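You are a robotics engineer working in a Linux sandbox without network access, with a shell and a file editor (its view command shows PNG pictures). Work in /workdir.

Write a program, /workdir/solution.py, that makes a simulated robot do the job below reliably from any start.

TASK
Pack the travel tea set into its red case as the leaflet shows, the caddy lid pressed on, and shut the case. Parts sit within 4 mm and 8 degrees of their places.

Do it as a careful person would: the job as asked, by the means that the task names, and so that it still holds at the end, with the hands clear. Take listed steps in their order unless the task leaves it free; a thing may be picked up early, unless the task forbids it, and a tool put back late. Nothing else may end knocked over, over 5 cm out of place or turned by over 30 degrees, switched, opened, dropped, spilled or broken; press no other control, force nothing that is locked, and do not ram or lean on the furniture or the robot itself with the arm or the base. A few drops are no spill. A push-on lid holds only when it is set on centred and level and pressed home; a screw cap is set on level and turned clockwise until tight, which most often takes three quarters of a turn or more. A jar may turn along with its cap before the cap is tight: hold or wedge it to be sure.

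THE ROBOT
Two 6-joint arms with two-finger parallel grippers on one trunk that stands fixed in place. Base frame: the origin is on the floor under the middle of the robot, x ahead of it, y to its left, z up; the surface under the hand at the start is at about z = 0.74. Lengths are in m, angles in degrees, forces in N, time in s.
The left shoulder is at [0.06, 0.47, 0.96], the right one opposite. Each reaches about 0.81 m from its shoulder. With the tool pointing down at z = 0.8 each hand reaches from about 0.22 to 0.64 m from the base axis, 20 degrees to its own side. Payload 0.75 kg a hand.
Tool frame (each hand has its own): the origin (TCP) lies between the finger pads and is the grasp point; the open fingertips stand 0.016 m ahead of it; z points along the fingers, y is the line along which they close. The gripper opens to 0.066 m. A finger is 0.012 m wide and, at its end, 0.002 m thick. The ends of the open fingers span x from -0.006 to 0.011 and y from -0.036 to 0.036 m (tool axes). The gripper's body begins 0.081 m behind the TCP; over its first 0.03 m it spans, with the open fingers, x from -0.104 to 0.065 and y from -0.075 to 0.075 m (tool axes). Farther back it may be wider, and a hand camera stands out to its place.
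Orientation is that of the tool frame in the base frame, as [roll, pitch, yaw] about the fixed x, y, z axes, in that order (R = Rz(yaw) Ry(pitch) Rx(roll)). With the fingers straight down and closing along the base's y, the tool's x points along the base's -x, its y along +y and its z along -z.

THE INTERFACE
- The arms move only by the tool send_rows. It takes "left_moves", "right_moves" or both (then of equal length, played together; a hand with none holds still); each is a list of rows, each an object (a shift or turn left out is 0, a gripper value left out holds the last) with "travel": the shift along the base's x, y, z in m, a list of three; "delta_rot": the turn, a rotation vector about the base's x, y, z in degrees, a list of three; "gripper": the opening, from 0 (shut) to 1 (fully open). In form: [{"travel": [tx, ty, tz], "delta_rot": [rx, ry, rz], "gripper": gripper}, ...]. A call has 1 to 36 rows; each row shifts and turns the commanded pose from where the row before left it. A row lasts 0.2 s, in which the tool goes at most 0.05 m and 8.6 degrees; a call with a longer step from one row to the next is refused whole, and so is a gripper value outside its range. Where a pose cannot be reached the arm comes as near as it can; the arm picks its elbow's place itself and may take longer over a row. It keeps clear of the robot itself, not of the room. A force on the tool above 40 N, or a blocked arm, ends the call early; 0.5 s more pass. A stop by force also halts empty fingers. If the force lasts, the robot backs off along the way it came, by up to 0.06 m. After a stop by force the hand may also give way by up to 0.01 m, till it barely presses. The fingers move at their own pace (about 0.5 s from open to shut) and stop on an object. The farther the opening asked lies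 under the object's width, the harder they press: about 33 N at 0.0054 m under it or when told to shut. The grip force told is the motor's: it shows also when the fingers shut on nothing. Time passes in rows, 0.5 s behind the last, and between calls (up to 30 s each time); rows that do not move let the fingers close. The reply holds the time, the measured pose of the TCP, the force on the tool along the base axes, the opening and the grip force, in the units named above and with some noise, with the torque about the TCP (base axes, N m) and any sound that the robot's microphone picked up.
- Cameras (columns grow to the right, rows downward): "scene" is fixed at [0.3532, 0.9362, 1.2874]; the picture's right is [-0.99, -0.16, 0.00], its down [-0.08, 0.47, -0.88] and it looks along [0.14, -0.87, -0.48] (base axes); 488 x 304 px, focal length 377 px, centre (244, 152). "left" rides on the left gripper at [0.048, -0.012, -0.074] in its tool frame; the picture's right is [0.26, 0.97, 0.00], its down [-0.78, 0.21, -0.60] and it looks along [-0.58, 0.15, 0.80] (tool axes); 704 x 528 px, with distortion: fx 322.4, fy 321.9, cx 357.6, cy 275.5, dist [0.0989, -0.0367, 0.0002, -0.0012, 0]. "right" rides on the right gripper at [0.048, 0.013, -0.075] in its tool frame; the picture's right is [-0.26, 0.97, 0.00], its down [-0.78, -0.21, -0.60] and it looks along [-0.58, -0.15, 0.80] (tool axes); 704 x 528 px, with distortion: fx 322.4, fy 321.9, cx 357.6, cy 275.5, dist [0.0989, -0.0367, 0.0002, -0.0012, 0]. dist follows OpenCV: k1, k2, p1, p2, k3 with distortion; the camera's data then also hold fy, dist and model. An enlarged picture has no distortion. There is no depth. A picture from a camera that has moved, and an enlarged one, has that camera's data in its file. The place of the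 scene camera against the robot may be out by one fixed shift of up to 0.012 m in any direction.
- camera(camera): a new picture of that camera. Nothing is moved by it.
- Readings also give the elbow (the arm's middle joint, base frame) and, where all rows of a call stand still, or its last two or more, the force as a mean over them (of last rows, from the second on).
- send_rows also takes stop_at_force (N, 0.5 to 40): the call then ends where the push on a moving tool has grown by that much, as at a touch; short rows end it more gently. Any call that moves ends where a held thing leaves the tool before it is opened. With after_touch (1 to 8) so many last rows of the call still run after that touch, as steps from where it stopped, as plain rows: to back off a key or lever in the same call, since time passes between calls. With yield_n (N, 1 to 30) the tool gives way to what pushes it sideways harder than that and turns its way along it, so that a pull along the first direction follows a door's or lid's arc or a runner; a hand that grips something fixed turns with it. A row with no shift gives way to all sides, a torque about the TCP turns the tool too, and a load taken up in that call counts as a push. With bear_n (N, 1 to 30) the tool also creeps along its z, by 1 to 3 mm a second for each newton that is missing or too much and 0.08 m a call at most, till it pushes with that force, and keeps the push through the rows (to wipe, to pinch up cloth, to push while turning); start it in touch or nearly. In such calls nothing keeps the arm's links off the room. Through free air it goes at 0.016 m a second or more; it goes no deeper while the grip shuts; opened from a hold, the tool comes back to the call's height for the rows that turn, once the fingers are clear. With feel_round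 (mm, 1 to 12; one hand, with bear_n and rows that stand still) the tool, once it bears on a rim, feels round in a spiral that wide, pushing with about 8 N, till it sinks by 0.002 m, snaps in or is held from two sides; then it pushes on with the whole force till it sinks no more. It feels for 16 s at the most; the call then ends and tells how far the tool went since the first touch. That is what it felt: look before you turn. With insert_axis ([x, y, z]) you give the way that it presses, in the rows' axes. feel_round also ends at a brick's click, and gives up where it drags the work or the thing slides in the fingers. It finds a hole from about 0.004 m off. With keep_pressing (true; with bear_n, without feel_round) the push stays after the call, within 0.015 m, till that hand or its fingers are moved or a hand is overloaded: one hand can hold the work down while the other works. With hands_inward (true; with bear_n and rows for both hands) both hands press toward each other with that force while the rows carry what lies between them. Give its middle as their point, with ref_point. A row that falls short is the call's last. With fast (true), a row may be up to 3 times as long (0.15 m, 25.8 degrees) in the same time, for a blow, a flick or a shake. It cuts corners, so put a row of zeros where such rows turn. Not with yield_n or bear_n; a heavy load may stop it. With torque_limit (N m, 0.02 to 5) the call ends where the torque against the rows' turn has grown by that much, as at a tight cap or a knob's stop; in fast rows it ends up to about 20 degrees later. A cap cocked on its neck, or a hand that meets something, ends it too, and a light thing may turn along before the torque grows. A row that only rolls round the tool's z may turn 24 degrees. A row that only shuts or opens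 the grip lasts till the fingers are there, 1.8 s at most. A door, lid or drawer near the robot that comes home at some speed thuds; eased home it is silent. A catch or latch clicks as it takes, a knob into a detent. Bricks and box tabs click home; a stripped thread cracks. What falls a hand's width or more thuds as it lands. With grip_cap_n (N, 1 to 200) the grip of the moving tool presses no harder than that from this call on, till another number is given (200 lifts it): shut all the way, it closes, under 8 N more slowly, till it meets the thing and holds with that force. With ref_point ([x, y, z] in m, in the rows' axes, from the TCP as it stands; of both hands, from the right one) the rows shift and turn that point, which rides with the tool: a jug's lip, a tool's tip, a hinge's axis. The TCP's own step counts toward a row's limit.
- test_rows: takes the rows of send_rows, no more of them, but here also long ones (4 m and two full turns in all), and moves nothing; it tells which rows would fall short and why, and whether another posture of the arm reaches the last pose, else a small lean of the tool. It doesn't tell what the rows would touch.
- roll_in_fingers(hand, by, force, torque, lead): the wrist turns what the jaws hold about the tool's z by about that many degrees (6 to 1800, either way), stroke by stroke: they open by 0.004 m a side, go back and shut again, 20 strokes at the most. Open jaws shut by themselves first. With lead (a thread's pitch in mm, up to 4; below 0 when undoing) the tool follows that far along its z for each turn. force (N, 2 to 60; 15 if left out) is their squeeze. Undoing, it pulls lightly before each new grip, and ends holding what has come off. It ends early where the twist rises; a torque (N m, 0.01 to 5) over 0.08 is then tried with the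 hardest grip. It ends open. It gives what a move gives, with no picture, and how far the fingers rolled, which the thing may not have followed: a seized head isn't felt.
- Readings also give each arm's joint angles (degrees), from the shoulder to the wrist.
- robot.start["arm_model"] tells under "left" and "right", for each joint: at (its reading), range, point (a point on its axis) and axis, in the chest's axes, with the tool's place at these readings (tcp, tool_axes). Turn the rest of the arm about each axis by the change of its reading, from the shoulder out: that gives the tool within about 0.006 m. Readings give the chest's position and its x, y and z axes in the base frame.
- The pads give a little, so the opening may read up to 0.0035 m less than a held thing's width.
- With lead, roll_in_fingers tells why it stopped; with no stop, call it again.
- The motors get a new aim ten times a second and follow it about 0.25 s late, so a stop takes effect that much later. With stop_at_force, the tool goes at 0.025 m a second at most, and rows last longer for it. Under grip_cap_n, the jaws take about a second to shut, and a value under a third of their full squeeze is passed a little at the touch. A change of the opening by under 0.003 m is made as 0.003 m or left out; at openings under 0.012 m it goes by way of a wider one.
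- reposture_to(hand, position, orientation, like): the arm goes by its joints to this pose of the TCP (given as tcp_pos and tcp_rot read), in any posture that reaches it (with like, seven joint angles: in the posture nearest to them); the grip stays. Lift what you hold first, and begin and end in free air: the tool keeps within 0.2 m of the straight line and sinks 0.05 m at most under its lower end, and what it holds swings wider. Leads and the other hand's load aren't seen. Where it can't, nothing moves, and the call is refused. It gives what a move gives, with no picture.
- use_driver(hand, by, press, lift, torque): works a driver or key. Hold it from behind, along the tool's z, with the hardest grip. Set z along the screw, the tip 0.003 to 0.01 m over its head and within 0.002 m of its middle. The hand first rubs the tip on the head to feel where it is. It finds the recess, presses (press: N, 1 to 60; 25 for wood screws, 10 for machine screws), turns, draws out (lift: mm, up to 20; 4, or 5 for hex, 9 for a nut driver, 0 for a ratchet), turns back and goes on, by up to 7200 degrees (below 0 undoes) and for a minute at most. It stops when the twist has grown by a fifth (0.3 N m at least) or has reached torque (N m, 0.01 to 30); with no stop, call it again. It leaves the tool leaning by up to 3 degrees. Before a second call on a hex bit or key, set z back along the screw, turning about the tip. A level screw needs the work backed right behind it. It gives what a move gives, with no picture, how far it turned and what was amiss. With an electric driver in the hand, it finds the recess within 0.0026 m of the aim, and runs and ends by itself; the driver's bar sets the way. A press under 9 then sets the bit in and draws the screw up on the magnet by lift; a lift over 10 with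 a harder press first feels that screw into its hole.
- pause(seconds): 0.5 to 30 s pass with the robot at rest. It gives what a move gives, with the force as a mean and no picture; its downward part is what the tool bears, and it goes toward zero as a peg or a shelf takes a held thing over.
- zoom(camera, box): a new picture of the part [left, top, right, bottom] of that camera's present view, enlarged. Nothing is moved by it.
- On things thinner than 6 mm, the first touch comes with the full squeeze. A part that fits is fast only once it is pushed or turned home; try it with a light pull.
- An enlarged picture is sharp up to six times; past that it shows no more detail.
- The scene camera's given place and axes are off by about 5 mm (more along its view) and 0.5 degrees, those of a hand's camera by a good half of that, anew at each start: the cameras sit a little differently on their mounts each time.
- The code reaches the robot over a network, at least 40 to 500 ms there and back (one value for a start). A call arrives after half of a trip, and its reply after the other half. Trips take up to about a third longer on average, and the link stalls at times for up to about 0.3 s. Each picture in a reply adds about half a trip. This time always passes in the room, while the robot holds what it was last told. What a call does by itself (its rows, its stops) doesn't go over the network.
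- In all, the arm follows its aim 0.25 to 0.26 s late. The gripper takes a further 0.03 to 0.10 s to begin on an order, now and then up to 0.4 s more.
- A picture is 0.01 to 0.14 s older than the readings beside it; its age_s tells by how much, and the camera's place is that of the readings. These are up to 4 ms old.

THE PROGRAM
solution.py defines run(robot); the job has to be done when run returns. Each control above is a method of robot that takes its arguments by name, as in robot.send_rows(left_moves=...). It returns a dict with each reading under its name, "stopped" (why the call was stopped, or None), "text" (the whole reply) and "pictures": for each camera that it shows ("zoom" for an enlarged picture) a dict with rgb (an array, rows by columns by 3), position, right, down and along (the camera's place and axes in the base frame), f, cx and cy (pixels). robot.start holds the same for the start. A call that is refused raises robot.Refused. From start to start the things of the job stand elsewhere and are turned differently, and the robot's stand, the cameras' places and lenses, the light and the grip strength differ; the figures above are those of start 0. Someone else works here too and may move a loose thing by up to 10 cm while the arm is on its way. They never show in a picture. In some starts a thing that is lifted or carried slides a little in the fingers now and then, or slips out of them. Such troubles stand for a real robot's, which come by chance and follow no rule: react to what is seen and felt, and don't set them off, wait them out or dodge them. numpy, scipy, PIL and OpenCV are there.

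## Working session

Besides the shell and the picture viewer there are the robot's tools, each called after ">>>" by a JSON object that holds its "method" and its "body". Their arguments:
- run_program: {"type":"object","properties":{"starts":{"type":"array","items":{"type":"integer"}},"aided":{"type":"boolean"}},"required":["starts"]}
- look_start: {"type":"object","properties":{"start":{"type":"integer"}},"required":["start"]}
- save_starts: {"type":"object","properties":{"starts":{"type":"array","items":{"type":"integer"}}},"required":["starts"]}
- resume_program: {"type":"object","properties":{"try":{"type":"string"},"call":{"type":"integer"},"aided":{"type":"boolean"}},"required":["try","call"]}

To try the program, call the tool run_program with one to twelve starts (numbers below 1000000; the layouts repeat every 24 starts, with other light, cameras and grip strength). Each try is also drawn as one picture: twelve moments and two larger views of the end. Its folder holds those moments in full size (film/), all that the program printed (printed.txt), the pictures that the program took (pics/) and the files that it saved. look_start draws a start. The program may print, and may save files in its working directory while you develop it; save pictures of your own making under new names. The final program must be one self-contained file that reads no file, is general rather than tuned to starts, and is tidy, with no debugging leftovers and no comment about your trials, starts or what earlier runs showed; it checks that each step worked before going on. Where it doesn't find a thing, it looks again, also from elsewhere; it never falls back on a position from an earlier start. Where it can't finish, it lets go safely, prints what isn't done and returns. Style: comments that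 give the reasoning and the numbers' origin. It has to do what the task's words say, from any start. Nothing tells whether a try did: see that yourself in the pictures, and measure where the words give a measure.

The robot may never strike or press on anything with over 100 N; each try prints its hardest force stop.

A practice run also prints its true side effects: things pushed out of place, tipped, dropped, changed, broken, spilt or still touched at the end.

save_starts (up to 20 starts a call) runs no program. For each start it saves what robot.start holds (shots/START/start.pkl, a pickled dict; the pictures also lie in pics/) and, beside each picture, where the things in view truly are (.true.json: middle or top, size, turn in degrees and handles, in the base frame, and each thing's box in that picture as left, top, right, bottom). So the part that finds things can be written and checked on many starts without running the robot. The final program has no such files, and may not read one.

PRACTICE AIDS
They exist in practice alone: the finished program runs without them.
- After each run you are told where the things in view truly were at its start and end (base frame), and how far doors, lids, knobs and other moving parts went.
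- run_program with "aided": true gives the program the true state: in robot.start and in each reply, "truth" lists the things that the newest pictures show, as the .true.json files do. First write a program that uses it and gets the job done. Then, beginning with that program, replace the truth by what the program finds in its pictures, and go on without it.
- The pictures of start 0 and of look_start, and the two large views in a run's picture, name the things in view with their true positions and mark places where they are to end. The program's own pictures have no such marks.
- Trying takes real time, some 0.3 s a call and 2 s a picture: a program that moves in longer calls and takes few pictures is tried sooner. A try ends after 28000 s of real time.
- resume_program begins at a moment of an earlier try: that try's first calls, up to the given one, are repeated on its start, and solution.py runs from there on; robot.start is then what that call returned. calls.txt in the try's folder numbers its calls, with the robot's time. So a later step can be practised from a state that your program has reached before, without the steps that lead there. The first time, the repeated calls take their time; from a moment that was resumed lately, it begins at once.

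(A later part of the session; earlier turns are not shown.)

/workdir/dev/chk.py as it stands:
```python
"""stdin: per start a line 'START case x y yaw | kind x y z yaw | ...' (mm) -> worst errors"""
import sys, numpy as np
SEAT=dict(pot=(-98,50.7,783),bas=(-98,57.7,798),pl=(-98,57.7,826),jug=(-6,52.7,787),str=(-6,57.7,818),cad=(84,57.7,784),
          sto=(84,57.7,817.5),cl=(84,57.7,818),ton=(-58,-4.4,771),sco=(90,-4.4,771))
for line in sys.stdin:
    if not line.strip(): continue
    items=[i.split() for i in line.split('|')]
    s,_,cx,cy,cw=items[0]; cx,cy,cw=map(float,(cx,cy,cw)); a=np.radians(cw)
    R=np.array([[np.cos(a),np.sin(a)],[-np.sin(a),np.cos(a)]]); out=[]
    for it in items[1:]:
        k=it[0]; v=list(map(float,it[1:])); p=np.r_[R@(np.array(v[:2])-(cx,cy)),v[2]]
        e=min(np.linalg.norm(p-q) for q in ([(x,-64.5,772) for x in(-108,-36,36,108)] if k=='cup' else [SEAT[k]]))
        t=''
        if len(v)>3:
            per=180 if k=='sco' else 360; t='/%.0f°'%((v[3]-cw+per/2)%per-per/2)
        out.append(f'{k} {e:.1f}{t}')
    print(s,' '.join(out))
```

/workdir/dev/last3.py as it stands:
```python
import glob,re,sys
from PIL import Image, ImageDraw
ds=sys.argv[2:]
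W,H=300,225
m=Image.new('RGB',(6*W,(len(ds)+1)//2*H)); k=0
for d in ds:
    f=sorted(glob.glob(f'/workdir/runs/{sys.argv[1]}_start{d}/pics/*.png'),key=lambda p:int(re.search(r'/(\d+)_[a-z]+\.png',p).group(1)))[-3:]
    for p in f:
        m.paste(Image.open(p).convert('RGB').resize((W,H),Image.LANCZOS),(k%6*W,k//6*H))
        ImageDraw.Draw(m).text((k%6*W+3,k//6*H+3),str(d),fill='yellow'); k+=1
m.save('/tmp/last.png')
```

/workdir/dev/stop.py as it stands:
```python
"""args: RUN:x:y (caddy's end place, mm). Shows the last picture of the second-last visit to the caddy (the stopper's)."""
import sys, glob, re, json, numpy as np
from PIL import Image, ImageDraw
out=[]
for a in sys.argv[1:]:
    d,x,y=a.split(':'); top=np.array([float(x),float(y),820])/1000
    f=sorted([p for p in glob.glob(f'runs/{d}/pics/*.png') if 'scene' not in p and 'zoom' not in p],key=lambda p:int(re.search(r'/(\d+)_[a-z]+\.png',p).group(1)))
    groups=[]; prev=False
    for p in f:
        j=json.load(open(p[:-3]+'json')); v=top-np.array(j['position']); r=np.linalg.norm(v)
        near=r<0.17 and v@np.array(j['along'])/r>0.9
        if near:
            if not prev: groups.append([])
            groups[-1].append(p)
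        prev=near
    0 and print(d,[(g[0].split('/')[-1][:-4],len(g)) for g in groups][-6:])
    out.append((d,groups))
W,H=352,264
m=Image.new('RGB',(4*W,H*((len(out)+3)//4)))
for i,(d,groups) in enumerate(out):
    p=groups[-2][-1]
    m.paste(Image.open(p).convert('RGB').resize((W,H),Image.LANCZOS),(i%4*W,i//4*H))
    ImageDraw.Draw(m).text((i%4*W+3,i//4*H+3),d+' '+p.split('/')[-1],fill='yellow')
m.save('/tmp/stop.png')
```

>>> {"method": "run_program", "body": {"starts": [160,161,162,163,164,165,166,167,168,169,170,171], "aided": false}}

```text
start 160: the program ran to its end; ended at 1144 s after 836 calls; force stops 0; side effects: none; picture: runs/081_start160/film.png
truly, at the start (base frame, m): tea case middle [0.382, -0.072, 0.756], turned -92.0 degrees; clay teapot middle [0.418, -0.316, 0.769], turned -92.0 degrees; infuser basket middle [0.627, 0.266, 0.762], turned 90.0 degrees; teapot lid middle [0.435, -0.598, 0.752], turned 71.0 degrees; porcelain jug middle [0.316, 0.304, 0.774], turned 7.0 degrees; brass strainer middle [0.37, -0.438, 0.752], turned -7.0 degrees; small tea caddy middle [0.631, 0.172, 0.77], turned 147.0 degrees; caddy stopper middle [0.373, 0.448, 0.75], turned -102.0 degrees; small tea cup middle [0.475, 0.157, 0.758], turned -112.0 degrees; small tea cup middle [0.632, 0.377, 0.758], turned 168.0 degrees; small tea cup middle [0.654, -0.427, 0.758], turned -12.0 degrees; small tea cup middle [0.305, -0.328, 0.758], turned 63.0 degrees; bamboo tongs middle [0.449, 0.414, 0.748], turned -77.0 degrees; bamboo scoop middle [0.288, -0.514, 0.748], turned 65.0 degrees; tea case lid middle [0.575, -0.08, 0.874], turned to 102.0 degrees (shut 0.0, open 102.0)
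truly, at the end (base frame, m): tea case middle [0.375, -0.075, 0.756], turned -93.0 degrees; clay teapot middle [0.431, 0.02, 0.783], turned -93.0 degrees; infuser basket middle [0.438, 0.02, 0.798], turned 51.0 degrees; teapot lid middle [0.439, 0.02, 0.826], turned -171.0 degrees; porcelain jug middle [0.428, -0.071, 0.787], turned -92.0 degrees; brass strainer middle [0.433, -0.07, 0.818], turned 34.0 degrees; small tea caddy middle [0.43, -0.161, 0.784], turned 87.0 degrees; small tea cup middle [0.313, -0.037, 0.772], turned -144.0 degrees; small tea cup middle [0.316, 0.037, 0.772], turned 128.0 degrees; small tea cup middle [0.306, -0.181, 0.772], turned 75.0 degrees; bamboo tongs middle [0.374, -0.017, 0.771], turned -93.0 degrees; bamboo scoop middle [0.368, -0.165, 0.771], turned -93.0 degrees; caddy lid middle [0.43, -0.161, 0.818], turned 68.0 degrees; tea case lid middle [0.373, -0.075, 0.829], turned to -0.0 degrees (shut 0.0, open 102.0)
truly, parts that move: tea case lid turns from 0 (shut) to 102 (open) degrees: 102 at the start, -0 to 102 on the way, -0 at the end
The tea set is packed and the case is shut.

start 161: the program ran to its end; ended at 1761 s after 1135 calls; force stops 0; side effects: none; picture: runs/081_start161/film.png
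truly, at the start (base frame, m): tea case middle [0.631, -0.121, 0.756], turned 100.0 degrees; clay teapot middle [0.412, -0.276, 0.769], turned 70.0 degrees; infuser basket middle [0.642, 0.107, 0.762], turned -109.0 degrees; teapot lid middle [0.515, -0.418, 0.752], turned 0.0 degrees; porcelain jug middle [0.403, 0.226, 0.774], turned 44.0 degrees; brass strainer middle [0.765, -0.362, 0.752], turned 41.0 degrees; small tea caddy middle [0.418, 0.046, 0.77], turned 90.0 degrees; caddy stopper middle [0.728, 0.224, 0.75], turned -65.0 degrees; small tea cup middle [0.492, 0.25, 0.758], turned 76.0 degrees; small tea cup middle [0.501, 0.101, 0.758], turned -73.0 degrees; small tea cup middle [0.496, -0.619, 0.758], turned -72.0 degrees; small tea cup middle [0.431, -0.424, 0.758], turned 111.0 degrees; bamboo tongs middle [0.643, 0.287, 0.748], turned -92.0 degrees; bamboo scoop middle [0.654, -0.434, 0.748], turned 70.0 degrees; tea case lid middle [0.441, -0.153, 0.874], turned to 102.0 degrees (shut 0.0, open 102.0)
truly, at the end (base frame, m): tea case middle [0.448, -0.14, 0.756], turned -90.0 degrees; clay teapot middle [0.5, -0.042, 0.783], turned -90.0 degrees; infuser basket middle [0.506, -0.042, 0.798], turned -135.0 degrees; teapot lid middle [0.506, -0.043, 0.826], turned 35.0 degrees; porcelain jug middle [0.5, -0.135, 0.787], turned -90.0 degrees; brass strainer middle [0.506, -0.136, 0.818], turned 89.0 degrees; small tea caddy middle [0.508, -0.224, 0.784], turned 127.0 degrees; small tea cup middle [0.384, -0.104, 0.772], turned 87.0 degrees; small tea cup middle [0.384, -0.033, 0.772], turned -96.0 degrees; small tea cup middle [0.386, -0.249, 0.772], turned -22.0 degrees; small tea cup middle [0.383, -0.177, 0.772], turned 140.0 degrees; bamboo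 tongs middle [0.445, -0.082, 0.771], turned -90.0 degrees; bamboo scoop middle [0.447, -0.231, 0.771], turned 90.0 degrees; caddy lid middle [0.508, -0.224, 0.818], turned -72.0 degrees; tea case lid middle [0.446, -0.14, 0.829], turned to -0.0 degrees (shut 0.0, open 102.0)
truly, parts that move: tea case lid turns from 0 (shut) to 102 (open) degrees: 102 at the start, -0 to 102 on the way, -0 at the end
Trouble: the left arm: stopped in row 4 (left hand): the held thing left the tool; the commanded pose is now the measured one
Trouble: the basket is not where it was
The tea set is packed and the case is shut.

start 162: the program ran to its end; ended at 1201 s after 821 calls; force stops 0; side effects: none; picture: runs/081_start162/film.png
truly, at the start (base frame, m): tea case middle [0.478, 0.0, 0.756], turned -97.0 degrees; clay teapot middle [0.32, -0.269, 0.769], turned 27.0 degrees; infuser basket middle [0.632, 0.248, 0.762], turned -21.0 degrees; teapot lid middle [0.4, -0.499, 0.752], turned -39.0 degrees; porcelain jug middle [0.37, 0.253, 0.774], turned -127.0 degrees; brass strainer middle [0.726, -0.321, 0.752], turned 128.0 degrees; small tea caddy middle [0.35, 0.361, 0.77], turned -102.0 degrees; caddy stopper middle [0.386, 0.493, 0.75], turned -123.0 degrees; small tea cup middle [0.465, 0.271, 0.758], turned -79.0 degrees; small tea cup middle [0.551, 0.26, 0.758], turned -178.0 degrees; small tea cup middle [0.485, -0.255, 0.758], turned -109.0 degrees; small tea cup middle [0.678, -0.228, 0.758], turned 142.0 degrees; bamboo tongs middle [0.607, 0.384, 0.748], turned 131.0 degrees; bamboo scoop middle [0.488, -0.365, 0.748], turned -22.0 degrees; caddy lid middle [0.395, -0.367, 0.756], turned -72.0 degrees; tea case lid middle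 [0.67, -0.022, 0.874], turned to 102.0 degrees (shut 0.0, open 102.0)
truly, at the end (base frame, m): tea case middle [0.48, 0.002, 0.756], turned -97.0 degrees; clay teapot middle [0.543, 0.093, 0.783], turned -98.0 degrees; infuser basket middle [0.549, 0.093, 0.798], turned -36.0 degrees; teapot lid middle [0.549, 0.093, 0.826], turned 120.0 degrees; porcelain jug middle [0.533, 0.002, 0.787], turned -97.0 degrees; brass strainer middle [0.539, 0.001, 0.818], turned 153.0 degrees; small tea caddy middle [0.527, -0.089, 0.784], turned -158.0 degrees; small tea cup middle [0.43, 0.118, 0.772], turned -101.0 degrees; small tea cup middle [0.422, 0.047, 0.772], turned 163.0 degrees; bamboo tongs middle [0.485, 0.06, 0.771], turned -97.0 degrees; bamboo scoop middle [0.467, -0.087, 0.771], turned 83.0 degrees; caddy lid middle [0.527, -0.089, 0.818], turned -87.0 degrees
truly, parts that move: tea case lid turns from 0 (shut) to 102 (open) degrees: 102 at the start, -0 to 102 on the way, -0 at the end
The tea set is packed and the case is shut.

start 163: the program ran to its end; ended at 1258 s after 789 calls; force stops 0; side effects: none; picture: runs/081_start163/film.png
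truly, at the start (base frame, m): tea case middle [0.46, -0.11, 0.756], turned -90.0 degrees; clay teapot middle [0.541, -0.466, 0.769], turned -40.0 degrees; infuser basket middle [0.557, 0.33, 0.762], turned -136.0 degrees; teapot lid middle [0.745, -0.326, 0.752], turned 65.0 degrees; porcelain jug middle [0.392, 0.206, 0.774], turned 117.0 degrees; brass strainer middle [0.621, -0.574, 0.752], turned -24.0 degrees; small tea caddy middle [0.426, 0.119, 0.77], turned -168.0 degrees; caddy stopper middle [0.375, 0.349, 0.75], turned -157.0 degrees; small tea cup middle [0.506, 0.112, 0.758], turned 46.0 degrees; small tea cup middle [0.494, 0.205, 0.758], turned -69.0 degrees; small tea cup middle [0.491, -0.366, 0.758], turned -97.0 degrees; small tea cup middle [0.32, -0.337, 0.758], turned 35.0 degrees; bamboo tongs middle [0.608, 0.17, 0.748], turned -86.0 degrees; bamboo scoop middle [0.327, -0.507, 0.748], turned -139.0 degrees; caddy lid middle [0.441, -0.474, 0.756], turned -94.0 degrees; tea case lid middle [0.653, -0.11, 0.874], turned to 102.0 degrees (shut 0.0, open 102.0)
truly, at the end (base frame, m): tea case middle [0.457, -0.106, 0.756], turned -89.0 degrees; clay teapot middle [0.508, -0.007, 0.783], turned -90.0 degrees; infuser basket middle [0.516, -0.007, 0.798], turned 160.0 degrees; teapot lid middle [0.516, -0.008, 0.826], turned 61.0 degrees; porcelain jug middle [0.511, -0.098, 0.787], turned -90.0 degrees; brass strainer middle [0.516, -0.098, 0.818], turned 30.0 degrees; small tea caddy middle [0.516, -0.188, 0.784], turned -152.0 degrees; small tea cup middle [0.392, -0.07, 0.772], turned 18.0 degrees; small tea cup middle [0.392, 0.002, 0.772], turned -93.0 degrees; small tea cup middle [0.393, -0.215, 0.772], turned -76.0 degrees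; bamboo tongs middle [0.453, -0.049, 0.771], turned -89.0 degrees; bamboo scoop middle [0.453, -0.197, 0.771], turned -89.0 degrees; caddy lid middle [0.516, -0.188, 0.818], turned -53.0 degrees; tea case lid middle [0.455, -0.106, 0.829], turned to -0.0 degrees (shut 0.0, open 102.0)
truly, parts that move: tea case lid turns from 0 (shut) to 102 (open) degrees: 102 at the start, -0 to 102 on the way, -0 at the end
The tea set is packed and the case is shut.

start 164: the program ran to its end; ended at 1379 s after 930 calls; force stops 0; side effects: none; picture: runs/081_start164/film.png
truly, at the start (base frame, m): tea case middle [0.426, -0.065, 0.756], turned -89.0 degrees; clay teapot middle [0.389, -0.315, 0.769], turned -111.0 degrees; infuser basket middle [0.597, 0.18, 0.762], turned -161.0 degrees; teapot lid middle [0.722, -0.365, 0.752], turned 122.0 degrees; porcelain jug middle [0.29, 0.31, 0.774], turned -8.0 degrees; brass strainer middle [0.331, -0.59, 0.752], turned 13.0 degrees; small tea caddy middle [0.318, 0.186, 0.77], turned 86.0 degrees; caddy stopper middle [0.259, -0.036, 0.75], turned -38.0 degrees; small tea cup middle [0.429, 0.146, 0.758], turned 69.0 degrees; small tea cup middle [0.414, 0.409, 0.758], turned 19.0 degrees; small tea cup middle [0.569, -0.495, 0.758], turned -7.0 degrees; small tea cup middle [0.284, -0.283, 0.758], turned 82.0 degrees; bamboo tongs middle [0.497, 0.246, 0.748], turned 82.0 degrees; bamboo scoop middle [0.553, -0.391, 0.748], turned 100.0 degrees; caddy lid middle [0.405, -0.437, 0.756], turned -176.0 degrees; tea case lid middle [0.619, -0.062, 0.874], turned to 102.0 degrees (shut 0.0, open 102.0)
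truly, at the end (base frame, m): tea case middle [0.438, -0.071, 0.756], turned -88.0 degrees; clay teapot middle [0.485, 0.028, 0.783], turned -83.0 degrees; infuser basket middle [0.491, 0.028, 0.798], turned -169.0 degrees; teapot lid middle [0.492, 0.027, 0.826], turned 172.0 degrees; porcelain jug middle [0.491, -0.064, 0.787], turned -87.0 degrees; brass strainer middle [0.496, -0.064, 0.818], turned 166.0 degrees; small tea caddy middle [0.499, -0.153, 0.784], turned 138.0 degrees; small tea cup middle [0.372, -0.038, 0.772], turned -5.0 degrees; small tea cup middle [0.369, 0.034, 0.772], turned -25.0 degrees; small tea cup middle [0.379, -0.182, 0.772], turned 44.0 degrees; bamboo tongs middle [0.432, -0.014, 0.771], turned -88.0 degrees; bamboo scoop middle [0.44, -0.162, 0.771], turned -87.0 degrees; caddy lid middle [0.499, -0.153, 0.818], turned -133.0 degrees; tea case lid middle [0.436, -0.072, 0.829], turned to -0.0 degrees (shut 0.0, open 102.0)
truly, parts that move: tea case lid turns from 0 (shut) to 102 (open) degrees: 102 at the start, 0 to 102 on the way, -0 at the end
Trouble: the right arm: stopped in row 8 (right hand): the held thing left the tool; the commanded pose is now the measured one
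Trouble: the caddy is not where it was
The tea set is packed and the case is shut.

start 165: the program ran to its end; ended at 1775 s after 960 calls; force stops 0; side effects: none; picture: runs/081_start165/film.png
truly, at the start (base frame, m): tea case middle [0.379, -0.059, 0.756], turned -85.0 degrees; clay teapot middle [0.44, -0.291, 0.769], turned -11.0 degrees; infuser basket middle [0.609, 0.059, 0.762], turned 168.0 degrees; teapot lid middle [0.347, -0.372, 0.752], turned 30.0 degrees; porcelain jug middle [0.379, 0.31, 0.774], turned 36.0 degrees; brass strainer middle [0.515, -0.509, 0.752], turned -151.0 degrees; small tea caddy middle [0.373, 0.206, 0.77], turned 87.0 degrees; caddy stopper middle [0.296, 0.252, 0.75], turned -167.0 degrees; small tea cup middle [0.481, 0.164, 0.758], turned 75.0 degrees; small tea cup middle [0.497, 0.446, 0.758], turned -147.0 degrees; small tea cup middle [0.619, -0.396, 0.758], turned -23.0 degrees; small tea cup middle [0.283, -0.502, 0.758], turned 178.0 degrees; bamboo tongs middle [0.588, 0.173, 0.748], turned -134.0 degrees; bamboo scoop middle [0.528, -0.37, 0.748], turned -81.0 degrees; caddy lid middle [0.369, -0.523, 0.756], turned -134.0 degrees; tea case lid middle [0.571, -0.043, 0.874], turned to 102.0 degrees (shut 0.0, open 102.0)
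truly, at the end (base frame, m): tea case middle [0.384, -0.137, 0.756], turned -88.0 degrees; clay teapot middle [0.432, -0.037, 0.783], turned -91.0 degrees; infuser basket middle [0.44, -0.037, 0.798], turned 150.0 degrees; teapot lid middle [0.44, -0.037, 0.826], turned 87.0 degrees; porcelain jug middle [0.437, -0.129, 0.787], turned -88.0 degrees; brass strainer middle [0.443, -0.129, 0.818], turned -103.0 degrees; small tea caddy middle [0.446, -0.219, 0.784], turned 27.0 degrees; small tea cup middle [0.319, -0.103, 0.772], turned 46.0 degrees; small tea cup middle [0.317, -0.032, 0.772], turned 152.0 degrees; bamboo tongs middle [0.38, -0.08, 0.771], turned -88.0 degrees; bamboo scoop middle [0.384, -0.228, 0.771], turned 92.0 degrees; caddy lid middle [0.446, -0.219, 0.818], turned -70.0 degrees; tea case lid middle [0.382, -0.137, 0.829], turned to -0.0 degrees (shut 0.0, open 102.0)
truly, parts that move: tea case lid turns from 0 (shut) to 102 (open) degrees: 102 at the start, -0 to 102 on the way, -0 at the end
Trouble: the caddy lid is not where it was
The tea set is packed and the case is shut.

start 166: the program ran to its end; ended at 1642 s after 980 calls; force stops 0; side effects: none; picture: runs/081_start166/film.png
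truly, at the start (base frame, m): tea case middle [0.419, -0.021, 0.756], turned -81.0 degrees; clay teapot middle [0.443, -0.365, 0.769], turned -28.0 degrees; infuser basket middle [0.566, 0.221, 0.762], turned -60.0 degrees; teapot lid middle [0.68, -0.235, 0.752], turned -131.0 degrees; porcelain jug middle [0.459, 0.281, 0.774], turned 54.0 degrees; brass strainer middle [0.546, -0.336, 0.752], turned 95.0 degrees; small tea caddy middle [0.335, 0.28, 0.77], turned 159.0 degrees; caddy stopper middle [0.57, 0.462, 0.75], turned -88.0 degrees; small tea cup middle [0.473, 0.508, 0.758], turned 41.0 degrees; small tea cup middle [0.36, 0.397, 0.758], turned 1.0 degrees; small tea cup middle [0.324, -0.254, 0.758], turned -98.0 degrees; small tea cup middle [0.333, -0.331, 0.758], turned -108.0 degrees; bamboo tongs middle [0.494, 0.353, 0.748], turned 178.0 degrees; bamboo scoop middle [0.627, -0.403, 0.748], turned 2.0 degrees; caddy lid middle [0.336, -0.466, 0.756], turned -71.0 degrees; tea case lid middle [0.61, 0.009, 0.874], turned to 102.0 degrees (shut 0.0, open 102.0)
truly, at the end (base frame, m): tea case middle [0.414, -0.025, 0.756], turned -81.0 degrees; clay teapot middle [0.448, 0.079, 0.783], turned -80.0 degrees; infuser basket middle [0.456, 0.08, 0.798], turned -77.0 degrees; teapot lid middle [0.457, 0.08, 0.826], turned -101.0 degrees; porcelain jug middle [0.466, -0.01, 0.787], turned -84.0 degrees; brass strainer middle [0.471, -0.009, 0.818], turned 125.0 degrees; small tea caddy middle [0.484, -0.1, 0.784], turned 166.0 degrees; small tea cup middle [0.332, 0.07, 0.772], turned -28.0 degrees; small tea cup middle [0.345, -0.001, 0.772], turned -49.0 degrees; bamboo tongs middle [0.4, 0.03, 0.771], turned -80.0 degrees; bamboo scoop middle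 [0.426, -0.115, 0.771], turned 99.0 degrees; caddy lid middle [0.484, -0.1, 0.818], turned 10.0 degrees
truly, parts that move: tea case lid turns from 0 (shut) to 102 (open) degrees: 102 at the start, 0 to 102 on the way, -0 at the end
Trouble: the left arm: stopped in row 7 (left hand): the held thing left the tool; the commanded pose is now the measured one
Trouble: the jug is not where it was
Trouble: the jug is not where it was
Trouble: the right arm: stopped in row 9 (right hand): the held thing left the tool; the commanded pose is now the measured one
The tea set is packed and the case is shut.

start 167: the program ran to its end; ended at 1220 s after 774 calls; force stops 0; side effects: none; picture: runs/081_start167/film.png
truly, at the start (base frame, m): tea case middle [0.431, 0.003, 0.756], turned -97.0 degrees; clay teapot middle [0.369, -0.255, 0.769], turned -85.0 degrees; infuser basket middle [0.36, 0.258, 0.762], turned -93.0 degrees; teapot lid middle [0.518, -0.483, 0.752], turned -49.0 degrees; porcelain jug middle [0.457, 0.495, 0.774], turned 3.0 degrees; brass strainer middle [0.647, -0.206, 0.752], turned -3.0 degrees; small tea caddy middle [0.3, 0.372, 0.77], turned 168.0 degrees; caddy stopper middle [0.41, 0.38, 0.75], turned 127.0 degrees; small tea cup middle [0.451, 0.253, 0.758], turned -145.0 degrees; small tea cup middle [0.621, 0.434, 0.758], turned 14.0 degrees; small tea cup middle [0.521, -0.274, 0.758], turned -64.0 degrees; small tea cup middle [0.423, -0.364, 0.758], turned -63.0 degrees; bamboo tongs middle [0.596, 0.227, 0.748], turned -23.0 degrees; bamboo scoop middle [0.599, -0.37, 0.748], turned -90.0 degrees; caddy lid middle [0.41, -0.461, 0.756], turned -21.0 degrees; tea case lid middle [0.623, -0.022, 0.874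], turned to 102.0 degrees (shut 0.0, open 102.0)
truly, at the end (base frame, m): tea case middle [0.429, 0.007, 0.756], turned -99.0 degrees; clay teapot middle [0.494, 0.096, 0.783], turned -100.0 degrees; infuser basket middle [0.502, 0.094, 0.798], turned -97.0 degrees; teapot lid middle [0.501, 0.094, 0.826], turned 54.0 degrees; porcelain jug middle [0.483, 0.004, 0.787], turned -99.0 degrees; brass strainer middle [0.487, 0.003, 0.818], turned -52.0 degrees; small tea caddy middle [0.474, -0.085, 0.784], turned -102.0 degrees; small tea cup middle [0.372, 0.051, 0.772], turned -175.0 degrees; small tea cup middle [0.383, 0.124, 0.772], turned -25.0 degrees; small tea cup middle [0.361, -0.019, 0.772], turned -37.0 degrees; bamboo tongs middle [0.435, 0.065, 0.771], turned -99.0 degrees; bamboo scoop middle [0.413, -0.082, 0.771], turned -99.0 degrees; caddy lid middle [0.474, -0.085, 0.818], turned 19.0 degrees
truly, parts that move: tea case lid turns from 0 (shut) to 102 (open) degrees: 102 at the start, -0 to 102 on the way, -0 at the end
The tea set is packed and the case is shut.

start 168: the program ran to its end; ended at 1190 s after 827 calls; force stops 0; side effects: none; picture: runs/081_start168/film.png
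truly, at the start (base frame, m): tea case middle [0.438, -0.104, 0.756], turned -96.0 degrees; clay teapot middle [0.518, -0.385, 0.769], turned 83.0 degrees; infuser basket middle [0.633, 0.264, 0.762], turned -30.0 degrees; porcelain jug middle [0.423, 0.277, 0.774], turned -10.0 degrees; brass strainer middle [0.537, -0.533, 0.752], turned -65.0 degrees; small tea caddy middle [0.355, 0.192, 0.77], turned 179.0 degrees; caddy stopper middle [0.554, 0.441, 0.75], turned -139.0 degrees; small tea cup middle [0.529, 0.155, 0.758], turned -111.0 degrees; small tea cup middle [0.538, 0.291, 0.758], turned -4.0 degrees; small tea cup middle [0.403, -0.448, 0.758], turned 43.0 degrees; small tea cup middle [0.362, -0.351, 0.758], turned 74.0 degrees; bamboo tongs middle [0.412, 0.387, 0.748], turned -5.0 degrees; caddy lid middle [0.336, -0.537, 0.756], turned 107.0 degrees; tea case lid middle [0.631, -0.123, 0.874], turned to 102.0 degrees (shut 0.0, open 102.0); leaflet middle [0.838, 0.325, 0.873], turned -87.0 degrees
truly, at the end (base frame, m): tea case middle [0.4, -0.077, 0.756], turned -91.0 degrees; clay teapot middle [0.453, 0.02, 0.783], turned -90.0 degrees; infuser basket middle [0.461, 0.02, 0.798], turned -63.0 degrees; teapot lid middle [0.461, 0.019, 0.826], turned -13.0 degrees; porcelain jug middle [0.453, -0.071, 0.787], turned -92.0 degrees; brass strainer middle [0.458, -0.071, 0.818], turned -13.0 degrees; small tea caddy middle [0.457, -0.161, 0.784], turned 108.0 degrees; small tea cup middle [0.337, -0.039, 0.772], turned -145.0 degrees; small tea cup middle [0.337, 0.032, 0.772], turned -40.0 degrees; small tea cup middle [0.334, -0.184, 0.772], turned 93.0 degrees; small tea cup middle [0.335, -0.113, 0.772], turned 106.0 degrees; bamboo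 tongs middle [0.398, -0.019, 0.771], turned -91.0 degrees; bamboo scoop middle [0.396, -0.168, 0.771], turned 89.0 degrees; caddy lid middle [0.457, -0.161, 0.818], turned 67.0 degrees; tea case lid middle [0.398, -0.077, 0.829], turned to -0.0 degrees (shut 0.0, open 102.0)
truly, parts that move: tea case lid turns from 0 (shut) to 102 (open) degrees: 102 at the start, -0 to 102 on the way, -0 at the end
The tea set is packed and the case is shut.

start 169: the program ran to its end; ended at 1428 s after 899 calls; force stops 0; side effects: none; picture: runs/081_start169/film.png
truly, at the start (base frame, m): tea case middle [0.489, -0.226, 0.756], turned -86.0 degrees; clay teapot middle [0.329, -0.45, 0.769], turned -64.0 degrees; infuser basket middle [0.62, -0.006, 0.762], turned 65.0 degrees; porcelain jug middle [0.483, 0.105, 0.774], turned 81.0 degrees; brass strainer middle [0.463, -0.445, 0.752], turned -99.0 degrees; small tea caddy middle [0.451, 0.212, 0.77], turned -26.0 degrees; caddy stopper middle [0.632, 0.122, 0.75], turned -132.0 degrees; small tea cup middle [0.524, 0.012, 0.758], turned 169.0 degrees; small tea cup middle [0.341, 0.219, 0.758], turned 120.0 degrees; small tea cup middle [0.687, -0.476, 0.758], turned 120.0 degrees; small tea cup middle [0.498, -0.636, 0.758], turned -1.0 degrees; bamboo tongs middle [0.566, 0.241, 0.748], turned -103.0 degrees; bamboo scoop middle [0.593, -0.458, 0.748], turned -134.0 degrees; caddy lid middle [0.364, -0.585, 0.756], turned 14.0 degrees; tea case lid middle [0.682, -0.213, 0.874], turned to 102.0 degrees (shut 0.0, open 102.0)
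truly, at the end (base frame, m): tea case middle [0.453, -0.216, 0.756], turned -81.0 degrees; clay teapot middle [0.488, -0.11, 0.783], turned -81.0 degrees; infuser basket middle [0.495, -0.108, 0.798], turned 103.0 degrees; teapot lid middle [0.494, -0.108, 0.826], turned -41.0 degrees; porcelain jug middle [0.504, -0.201, 0.787], turned -81.0 degrees; brass strainer middle [0.51, -0.2, 0.818], turned -55.0 degrees; small tea caddy middle [0.525, -0.288, 0.784], turned -82.0 degrees; small tea cup middle [0.373, -0.12, 0.772], turned 48.0 degrees; small tea cup middle [0.407, -0.332, 0.772], turned 61.0 degrees; bamboo tongs middle [0.442, -0.16, 0.771], turned -81.0 degrees; bamboo scoop middle [0.463, -0.306, 0.771], turned -81.0 degrees; caddy lid middle [0.525, -0.288, 0.818], turned 124.0 degrees; tea case lid middle [0.451, -0.216, 0.829], turned to -0.0 degrees (shut 0.0, open 102.0)
truly, parts that move: tea case lid turns from 0 (shut) to 102 (open) degrees: 102 at the start, -0 to 102 on the way, -0 at the end
The tea set is packed and the case is shut.

start 170: the program ran to its end; ended at 1609 s after 962 calls; force stops 1, the hardest at 40 N; side effects: none; picture: runs/081_start170/film.png
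truly, at the start (base frame, m): tea case middle [0.499, 0.003, 0.756], turned -86.0 degrees; clay teapot middle [0.389, -0.323, 0.769], turned 177.0 degrees; infuser basket middle [0.61, 0.214, 0.762], turned -5.0 degrees; teapot lid middle [0.377, -0.505, 0.752], turned -14.0 degrees; porcelain jug middle [0.334, 0.23, 0.774], turned -93.0 degrees; brass strainer middle [0.535, -0.277, 0.752], turned -8.0 degrees; small tea caddy middle [0.421, 0.275, 0.77], turned -134.0 degrees; caddy stopper middle [0.595, 0.461, 0.75], turned 58.0 degrees; small tea cup middle [0.611, 0.308, 0.758], turned 39.0 degrees; small tea cup middle [0.529, 0.306, 0.758], turned 7.0 degrees; small tea cup middle [0.645, -0.236, 0.758], turned -156.0 degrees; small tea cup middle [0.476, -0.372, 0.758], turned 43.0 degrees; bamboo tongs middle [0.42, 0.399, 0.748], turned 14.0 degrees; bamboo scoop middle [0.623, -0.378, 0.748], turned -74.0 degrees; caddy lid middle [0.421, -0.234, 0.756], turned 149.0 degrees
truly, at the end (base frame, m): tea case middle [0.411, 0.022, 0.756], turned -90.0 degrees; clay teapot middle [0.462, 0.119, 0.783], turned -90.0 degrees; infuser basket middle [0.47, 0.119, 0.798], turned -43.0 degrees; teapot lid middle [0.469, 0.119, 0.826], turned 142.0 degrees; porcelain jug middle [0.463, 0.027, 0.787], turned -90.0 degrees; brass strainer middle [0.468, 0.027, 0.818], turned -21.0 degrees; small tea caddy middle [0.469, -0.063, 0.784], turned -135.0 degrees; small tea cup middle [0.347, 0.13, 0.772], turned 12.0 degrees; small tea cup middle [0.348, 0.058, 0.772], turned -30.0 degrees; small tea cup middle [0.347, -0.013, 0.772], turned -116.0 degrees; small tea cup middle [0.347, -0.086, 0.772], turned 79.0 degrees; bamboo tongs middle [0.406, 0.08, 0.771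], turned -90.0 degrees; bamboo scoop middle [0.408, -0.069, 0.771], turned 90.0 degrees; caddy lid middle [0.469, -0.063, 0.818], turned 150.0 degrees
truly, parts that move: tea case lid turns from 0 (shut) to 102 (open) degrees: 102 at the start, -0 to 102 on the way, -0 at the end
Trouble: the caddy is not where it was
The tea set is packed and the case is shut.

start 171: the program ran to its end; ended at 1132 s after 782 calls; force stops 0; side effects: none; picture: runs/081_start171/film.png
truly, at the start (base frame, m): tea case middle [0.418, -0.01, 0.756], turned -83.0 degrees; clay teapot middle [0.318, -0.262, 0.769], turned 133.0 degrees; infuser basket middle [0.519, 0.233, 0.762], turned 35.0 degrees; teapot lid middle [0.43, -0.478, 0.752], turned -77.0 degrees; porcelain jug middle [0.287, 0.306, 0.774], turned -58.0 degrees; brass strainer middle [0.413, -0.287, 0.752], turned 9.0 degrees; small tea caddy middle [0.338, 0.21, 0.77], turned 151.0 degrees; caddy stopper middle [0.503, 0.495, 0.75], turned 53.0 degrees; small tea cup middle [0.381, 0.295, 0.758], turned -63.0 degrees; small tea cup middle [0.383, 0.444, 0.758], turned 40.0 degrees; small tea cup middle [0.547, -0.24, 0.758], turned 8.0 degrees; small tea cup middle [0.298, -0.41, 0.758], turned 46.0 degrees; bamboo tongs middle [0.585, 0.484, 0.748], turned 91.0 degrees; bamboo scoop middle [0.7, -0.268, 0.748], turned 127.0 degrees; caddy lid middle [0.486, -0.399, 0.756], turned -22.0 degrees; tea case lid middle [0.61, 0.012, 0.874], turned to 102.0 degrees (shut 0.0, open 102.0)
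truly, at the end (base frame, m): tea case middle [0.418, -0.009, 0.756], turned -84.0 degrees; clay teapot middle [0.459, 0.094, 0.783], turned -84.0 degrees; infuser basket middle [0.467, 0.094, 0.798], turned 13.0 degrees; teapot lid middle [0.467, 0.094, 0.826], turned 44.0 degrees; porcelain jug middle [0.469, 0.003, 0.787], turned -85.0 degrees; brass strainer middle [0.474, 0.003, 0.818], turned 80.0 degrees; small tea caddy middle [0.486, -0.086, 0.784], turned 94.0 degrees; small tea cup middle [0.35, 0.02, 0.772], turned -88.0 degrees; small tea cup middle [0.342, 0.091, 0.772], turned -14.0 degrees; small tea cup middle [0.357, -0.053, 0.772], turned 41.0 degrees; bamboo tongs middle [0.409, 0.048, 0.771], turned -84.0 degrees; bamboo scoop middle [0.423, -0.1, 0.771], turned -84.0 degrees; caddy lid middle [0.486, -0.086, 0.818], turned 5.0 degrees
truly, parts that move: tea case lid turns from 0 (shut) to 102 (open) degrees: 102 at the start, -0 to 102 on the way, -0 at the end
Trouble: the right arm: stopped in row 9 (right hand): the held thing left the tool; the commanded pose is now the measured one
The tea set is packed and the case is shut.
```

```bash
cd /workdir && cat > dev/chk081.txt <<E
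160 case 375 -75 -93|pot 431 20 783 -93|bas 438 20 798|pl 439 20 826|jug 428 -71 787 -92|str 433 -70 818|cad 430 -161 784|cup 313 -37 772|cup 316 37 772|cup 306 -181 772|ton 374 -17 771 -93|sco 368 -165 771 -93|cl 430 -161 818
161 case 448 -140 -90|pot 500 -42 783 -90|bas 506 -42 798|pl 506 -43 826|jug 500 -135 787 -90|str 506 -136 818|cad 508 -224 784|cup 384 -104 772|cup 384 -33 772|cup 386 -249 772|cup 383 -177 772|ton 445 -82 771 -90|sco 447 -231 771 90|cl 508 -224 818
162 case 480 2 -97|pot 543 93 783 -98|bas 549 93 798|pl 549 93 826|jug 533 2 787 -97|str 539 1 818|cad 527 -89 784|cup 430 118 772|cup 422 47 772|ton 485 60 771 -97|sco 467 -87 771 83|cl 527 -89 818
163 case 457 -106 -89|pot 508 -7 783 -90|bas 516 -7 798|pl 516 -8 826|jug 511 -98 787 -90|str 516 -98 818|cad 516 -188 784|cup 392 -70 772|cup 392 2 772|cup 393 -215 772|ton 453 -49 771 -89|sco 453 -197 771 -89|cl 516 -188 818
164 case 438 -71 -88|pot 485 28 783 -83|bas 491 28 798|pl 492 27 826|jug 491 -64 787 -87|str 496 -64 818|cad 499 -153 784|cup 372 -38 772|cup 369 34 772|cup 379 -182 772|ton 432 -14 771 -88|sco 440 -162 771 -87|cl 499 -153 818
165 case 384 -137 -88|pot 432 -37 783 -91|bas 440 -37 798|pl 440 -37 826|jug 437 -129 787 -88|str 443 -129 818|cad 446 -219 784|cup 319 -103 772|cup 317 -32 772|ton 380 -80 771 -88|sco 384 -228 771 92|cl 446 -219 818
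166 case 414 -25 -81|pot 448 79 783 -80|bas 456 80 798|pl 457 80 826|jug 466 -10 787 -84|str 471 -9 818|cad 484 -100 784|cup 332 70 772|cup 345 -1 772|ton 400 30 771 -80|sco 426 -115 771 99|cl 484 -100 818
167 case 429 7 -99|pot 494 96 783 -100|bas 502 94 798|pl 501 94 826|jug 483 4 787 -99|str 487 3 818|cad 474 -85 784|cup 372 51 772|cup 383 124 772|cup 361 -19 772|ton 435 65 771 -99|sco 413 -82 771 -99|cl 474 -85 818
168 case 400 -77 -91|pot 453 20 783 -90|bas 461 20 798|pl 461 19 826|jug 453 -71 787 -92|str 458 -71 818|cad 457 -161 784|cup 337 -39 772|cup 337 32 772|cup 334 -184 772|cup 335 -113 772|ton 398 -19 771 -91|sco 396 -168 771 89|cl 457 -161 818
169 case 453 -216 -81|pot 488 -110 783 -81|bas 495 -108 798|pl 494 -108 826|jug 504 -201 787 -81|str 510 -200 818|cad 525 -288 784|cup 373 -120 772|cup 407 -332 772|ton 442 -160 771 -81|sco 463 -306 771 -81|cl 525 -288 818
170 case 411 22 -90|pot 462 119 783 -90|bas 470 119 798|pl 469 119 826|jug 463 27 787 -90|str 468 27 818|cad 469 -63 784|cup 347 130 772|cup 348 58 772|cup 347 -13 772|cup 347 -86 772|ton 406 80 771 -90|sco 408 -69 771 90|cl 469 -63 818
171 case 418 -9 -84|pot 459 94 783 -84|bas 467 94 798|pl 467 94 826|jug 469 3 787 -85|str 474 3 818|cad 486 -86 784|cup 350 20 772|cup 342 91 772|cup 357 -53 772|ton 409 48 771 -84|sco 423 -100 771 -84|cl 486 -86 818
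E
python3 dev/chk.py < dev/chk081.txt
python3 dev/stop.py 081_start160:430:-161 081_start161:508:-224 081_start162:527:-89 081_start163:516:-188 081_start164:499:-153 081_start165:446:-219 081_start166:484:-100 081_start167:474:-85 081_start168:457:-161 081_start169:525:-288 081_start170:469:-63 081_start171:486:-86 && python3 dev/last3.py 081 160 161 162 163 164 165 166 167 168 169 170 171; md5sum solution.py
```

```text
160 pot 0.3/0° bas 0.3 pl 1.3 jug 0.8/1° str 2.0 cad 2.0 cup 1.4 cup 0.8 cup 1.9 ton 0.4/0° sco 2.1/0° cl 2.0
161 pot 1.3/0° bas 0.3 pl 1.0 jug 1.2/0° str 2.0 cad 2.3 cup 0.5 cup 1.1 cup 2.7 cup 1.1 ton 1.4/0° sco 3.5/0° cl 2.3
162 pot 0.7/-1° bas 0.8 pl 0.8 jug 0.5/0° str 1.0 cad 0.6 cup 1.3 cup 2.2 ton 2.3/0° sco 2.3/0° cl 0.6
163 pot 2.0/-1° bas 3.0 pl 3.2 jug 1.8/-1° str 1.7 cad 1.0 cup 1.1 cup 1.8 cup 1.4 ton 1.7/0° sco 1.5/0° cl 1.0
164 pot 0.8/5° bas 1.6 pl 2.0 jug 1.0/1° str 1.1 cad 0.4 cup 0.8 cup 1.0 cup 1.9 ton 0.9/0° sco 3.4/1° cl 0.4
165 pot 0.8/-3° bas 1.8 pl 1.8 jug 0.6/0° str 1.5 cad 1.4 cup 0.8 cup 1.4 ton 2.6/0° sco 1.5/0° cl 1.4
166 pot 1.0/1° bas 0.9 pl 1.6 jug 1.2/-3° str 1.4 cad 1.1 cup 2.1 cup 1.5 ton 1.7/1° sco 2.3/0° cl 1.1
167 pot 0.4/-1° bas 1.0 pl 0.8 jug 1.2/0° str 0.9 cad 1.2 cup 2.0 cup 0.8 cup 1.4 ton 1.3/0° sco 2.6/0° cl 1.2
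168 pot 0.6/1° bas 1.6 pl 1.9 jug 0.9/-1° str 1.0 cad 1.3 cup 1.2 cup 0.4 cup 0.4 cup 1.1 ton 1.4/0° sco 2.3/0° cl 1.3
169 pot 1.3/0° bas 2.2 pl 2.3 jug 0.8/0° str 1.4 cad 2.7 cup 0.8 cup 1.1 ton 2.5/0° sco 0.5/0° cl 2.7
170 pot 1.0/0° bas 1.6 pl 1.0 jug 1.2/0° str 1.2 cad 1.0 cup 0.5 cup 1.5 cup 1.1 cup 0.5 ton 0.6/0° sco 1.7/0° cl 1.0
171 pot 0.9/0° bas 1.9 pl 1.9 jug 0.9/-1° str 0.8 cad 1.9 cup 0.1 cup 0.9 cup 1.6 ton 1.5/0° sco 1.0/0° cl 1.9
5c892e2a44e989a6a7406064ea955088  solution.py
```

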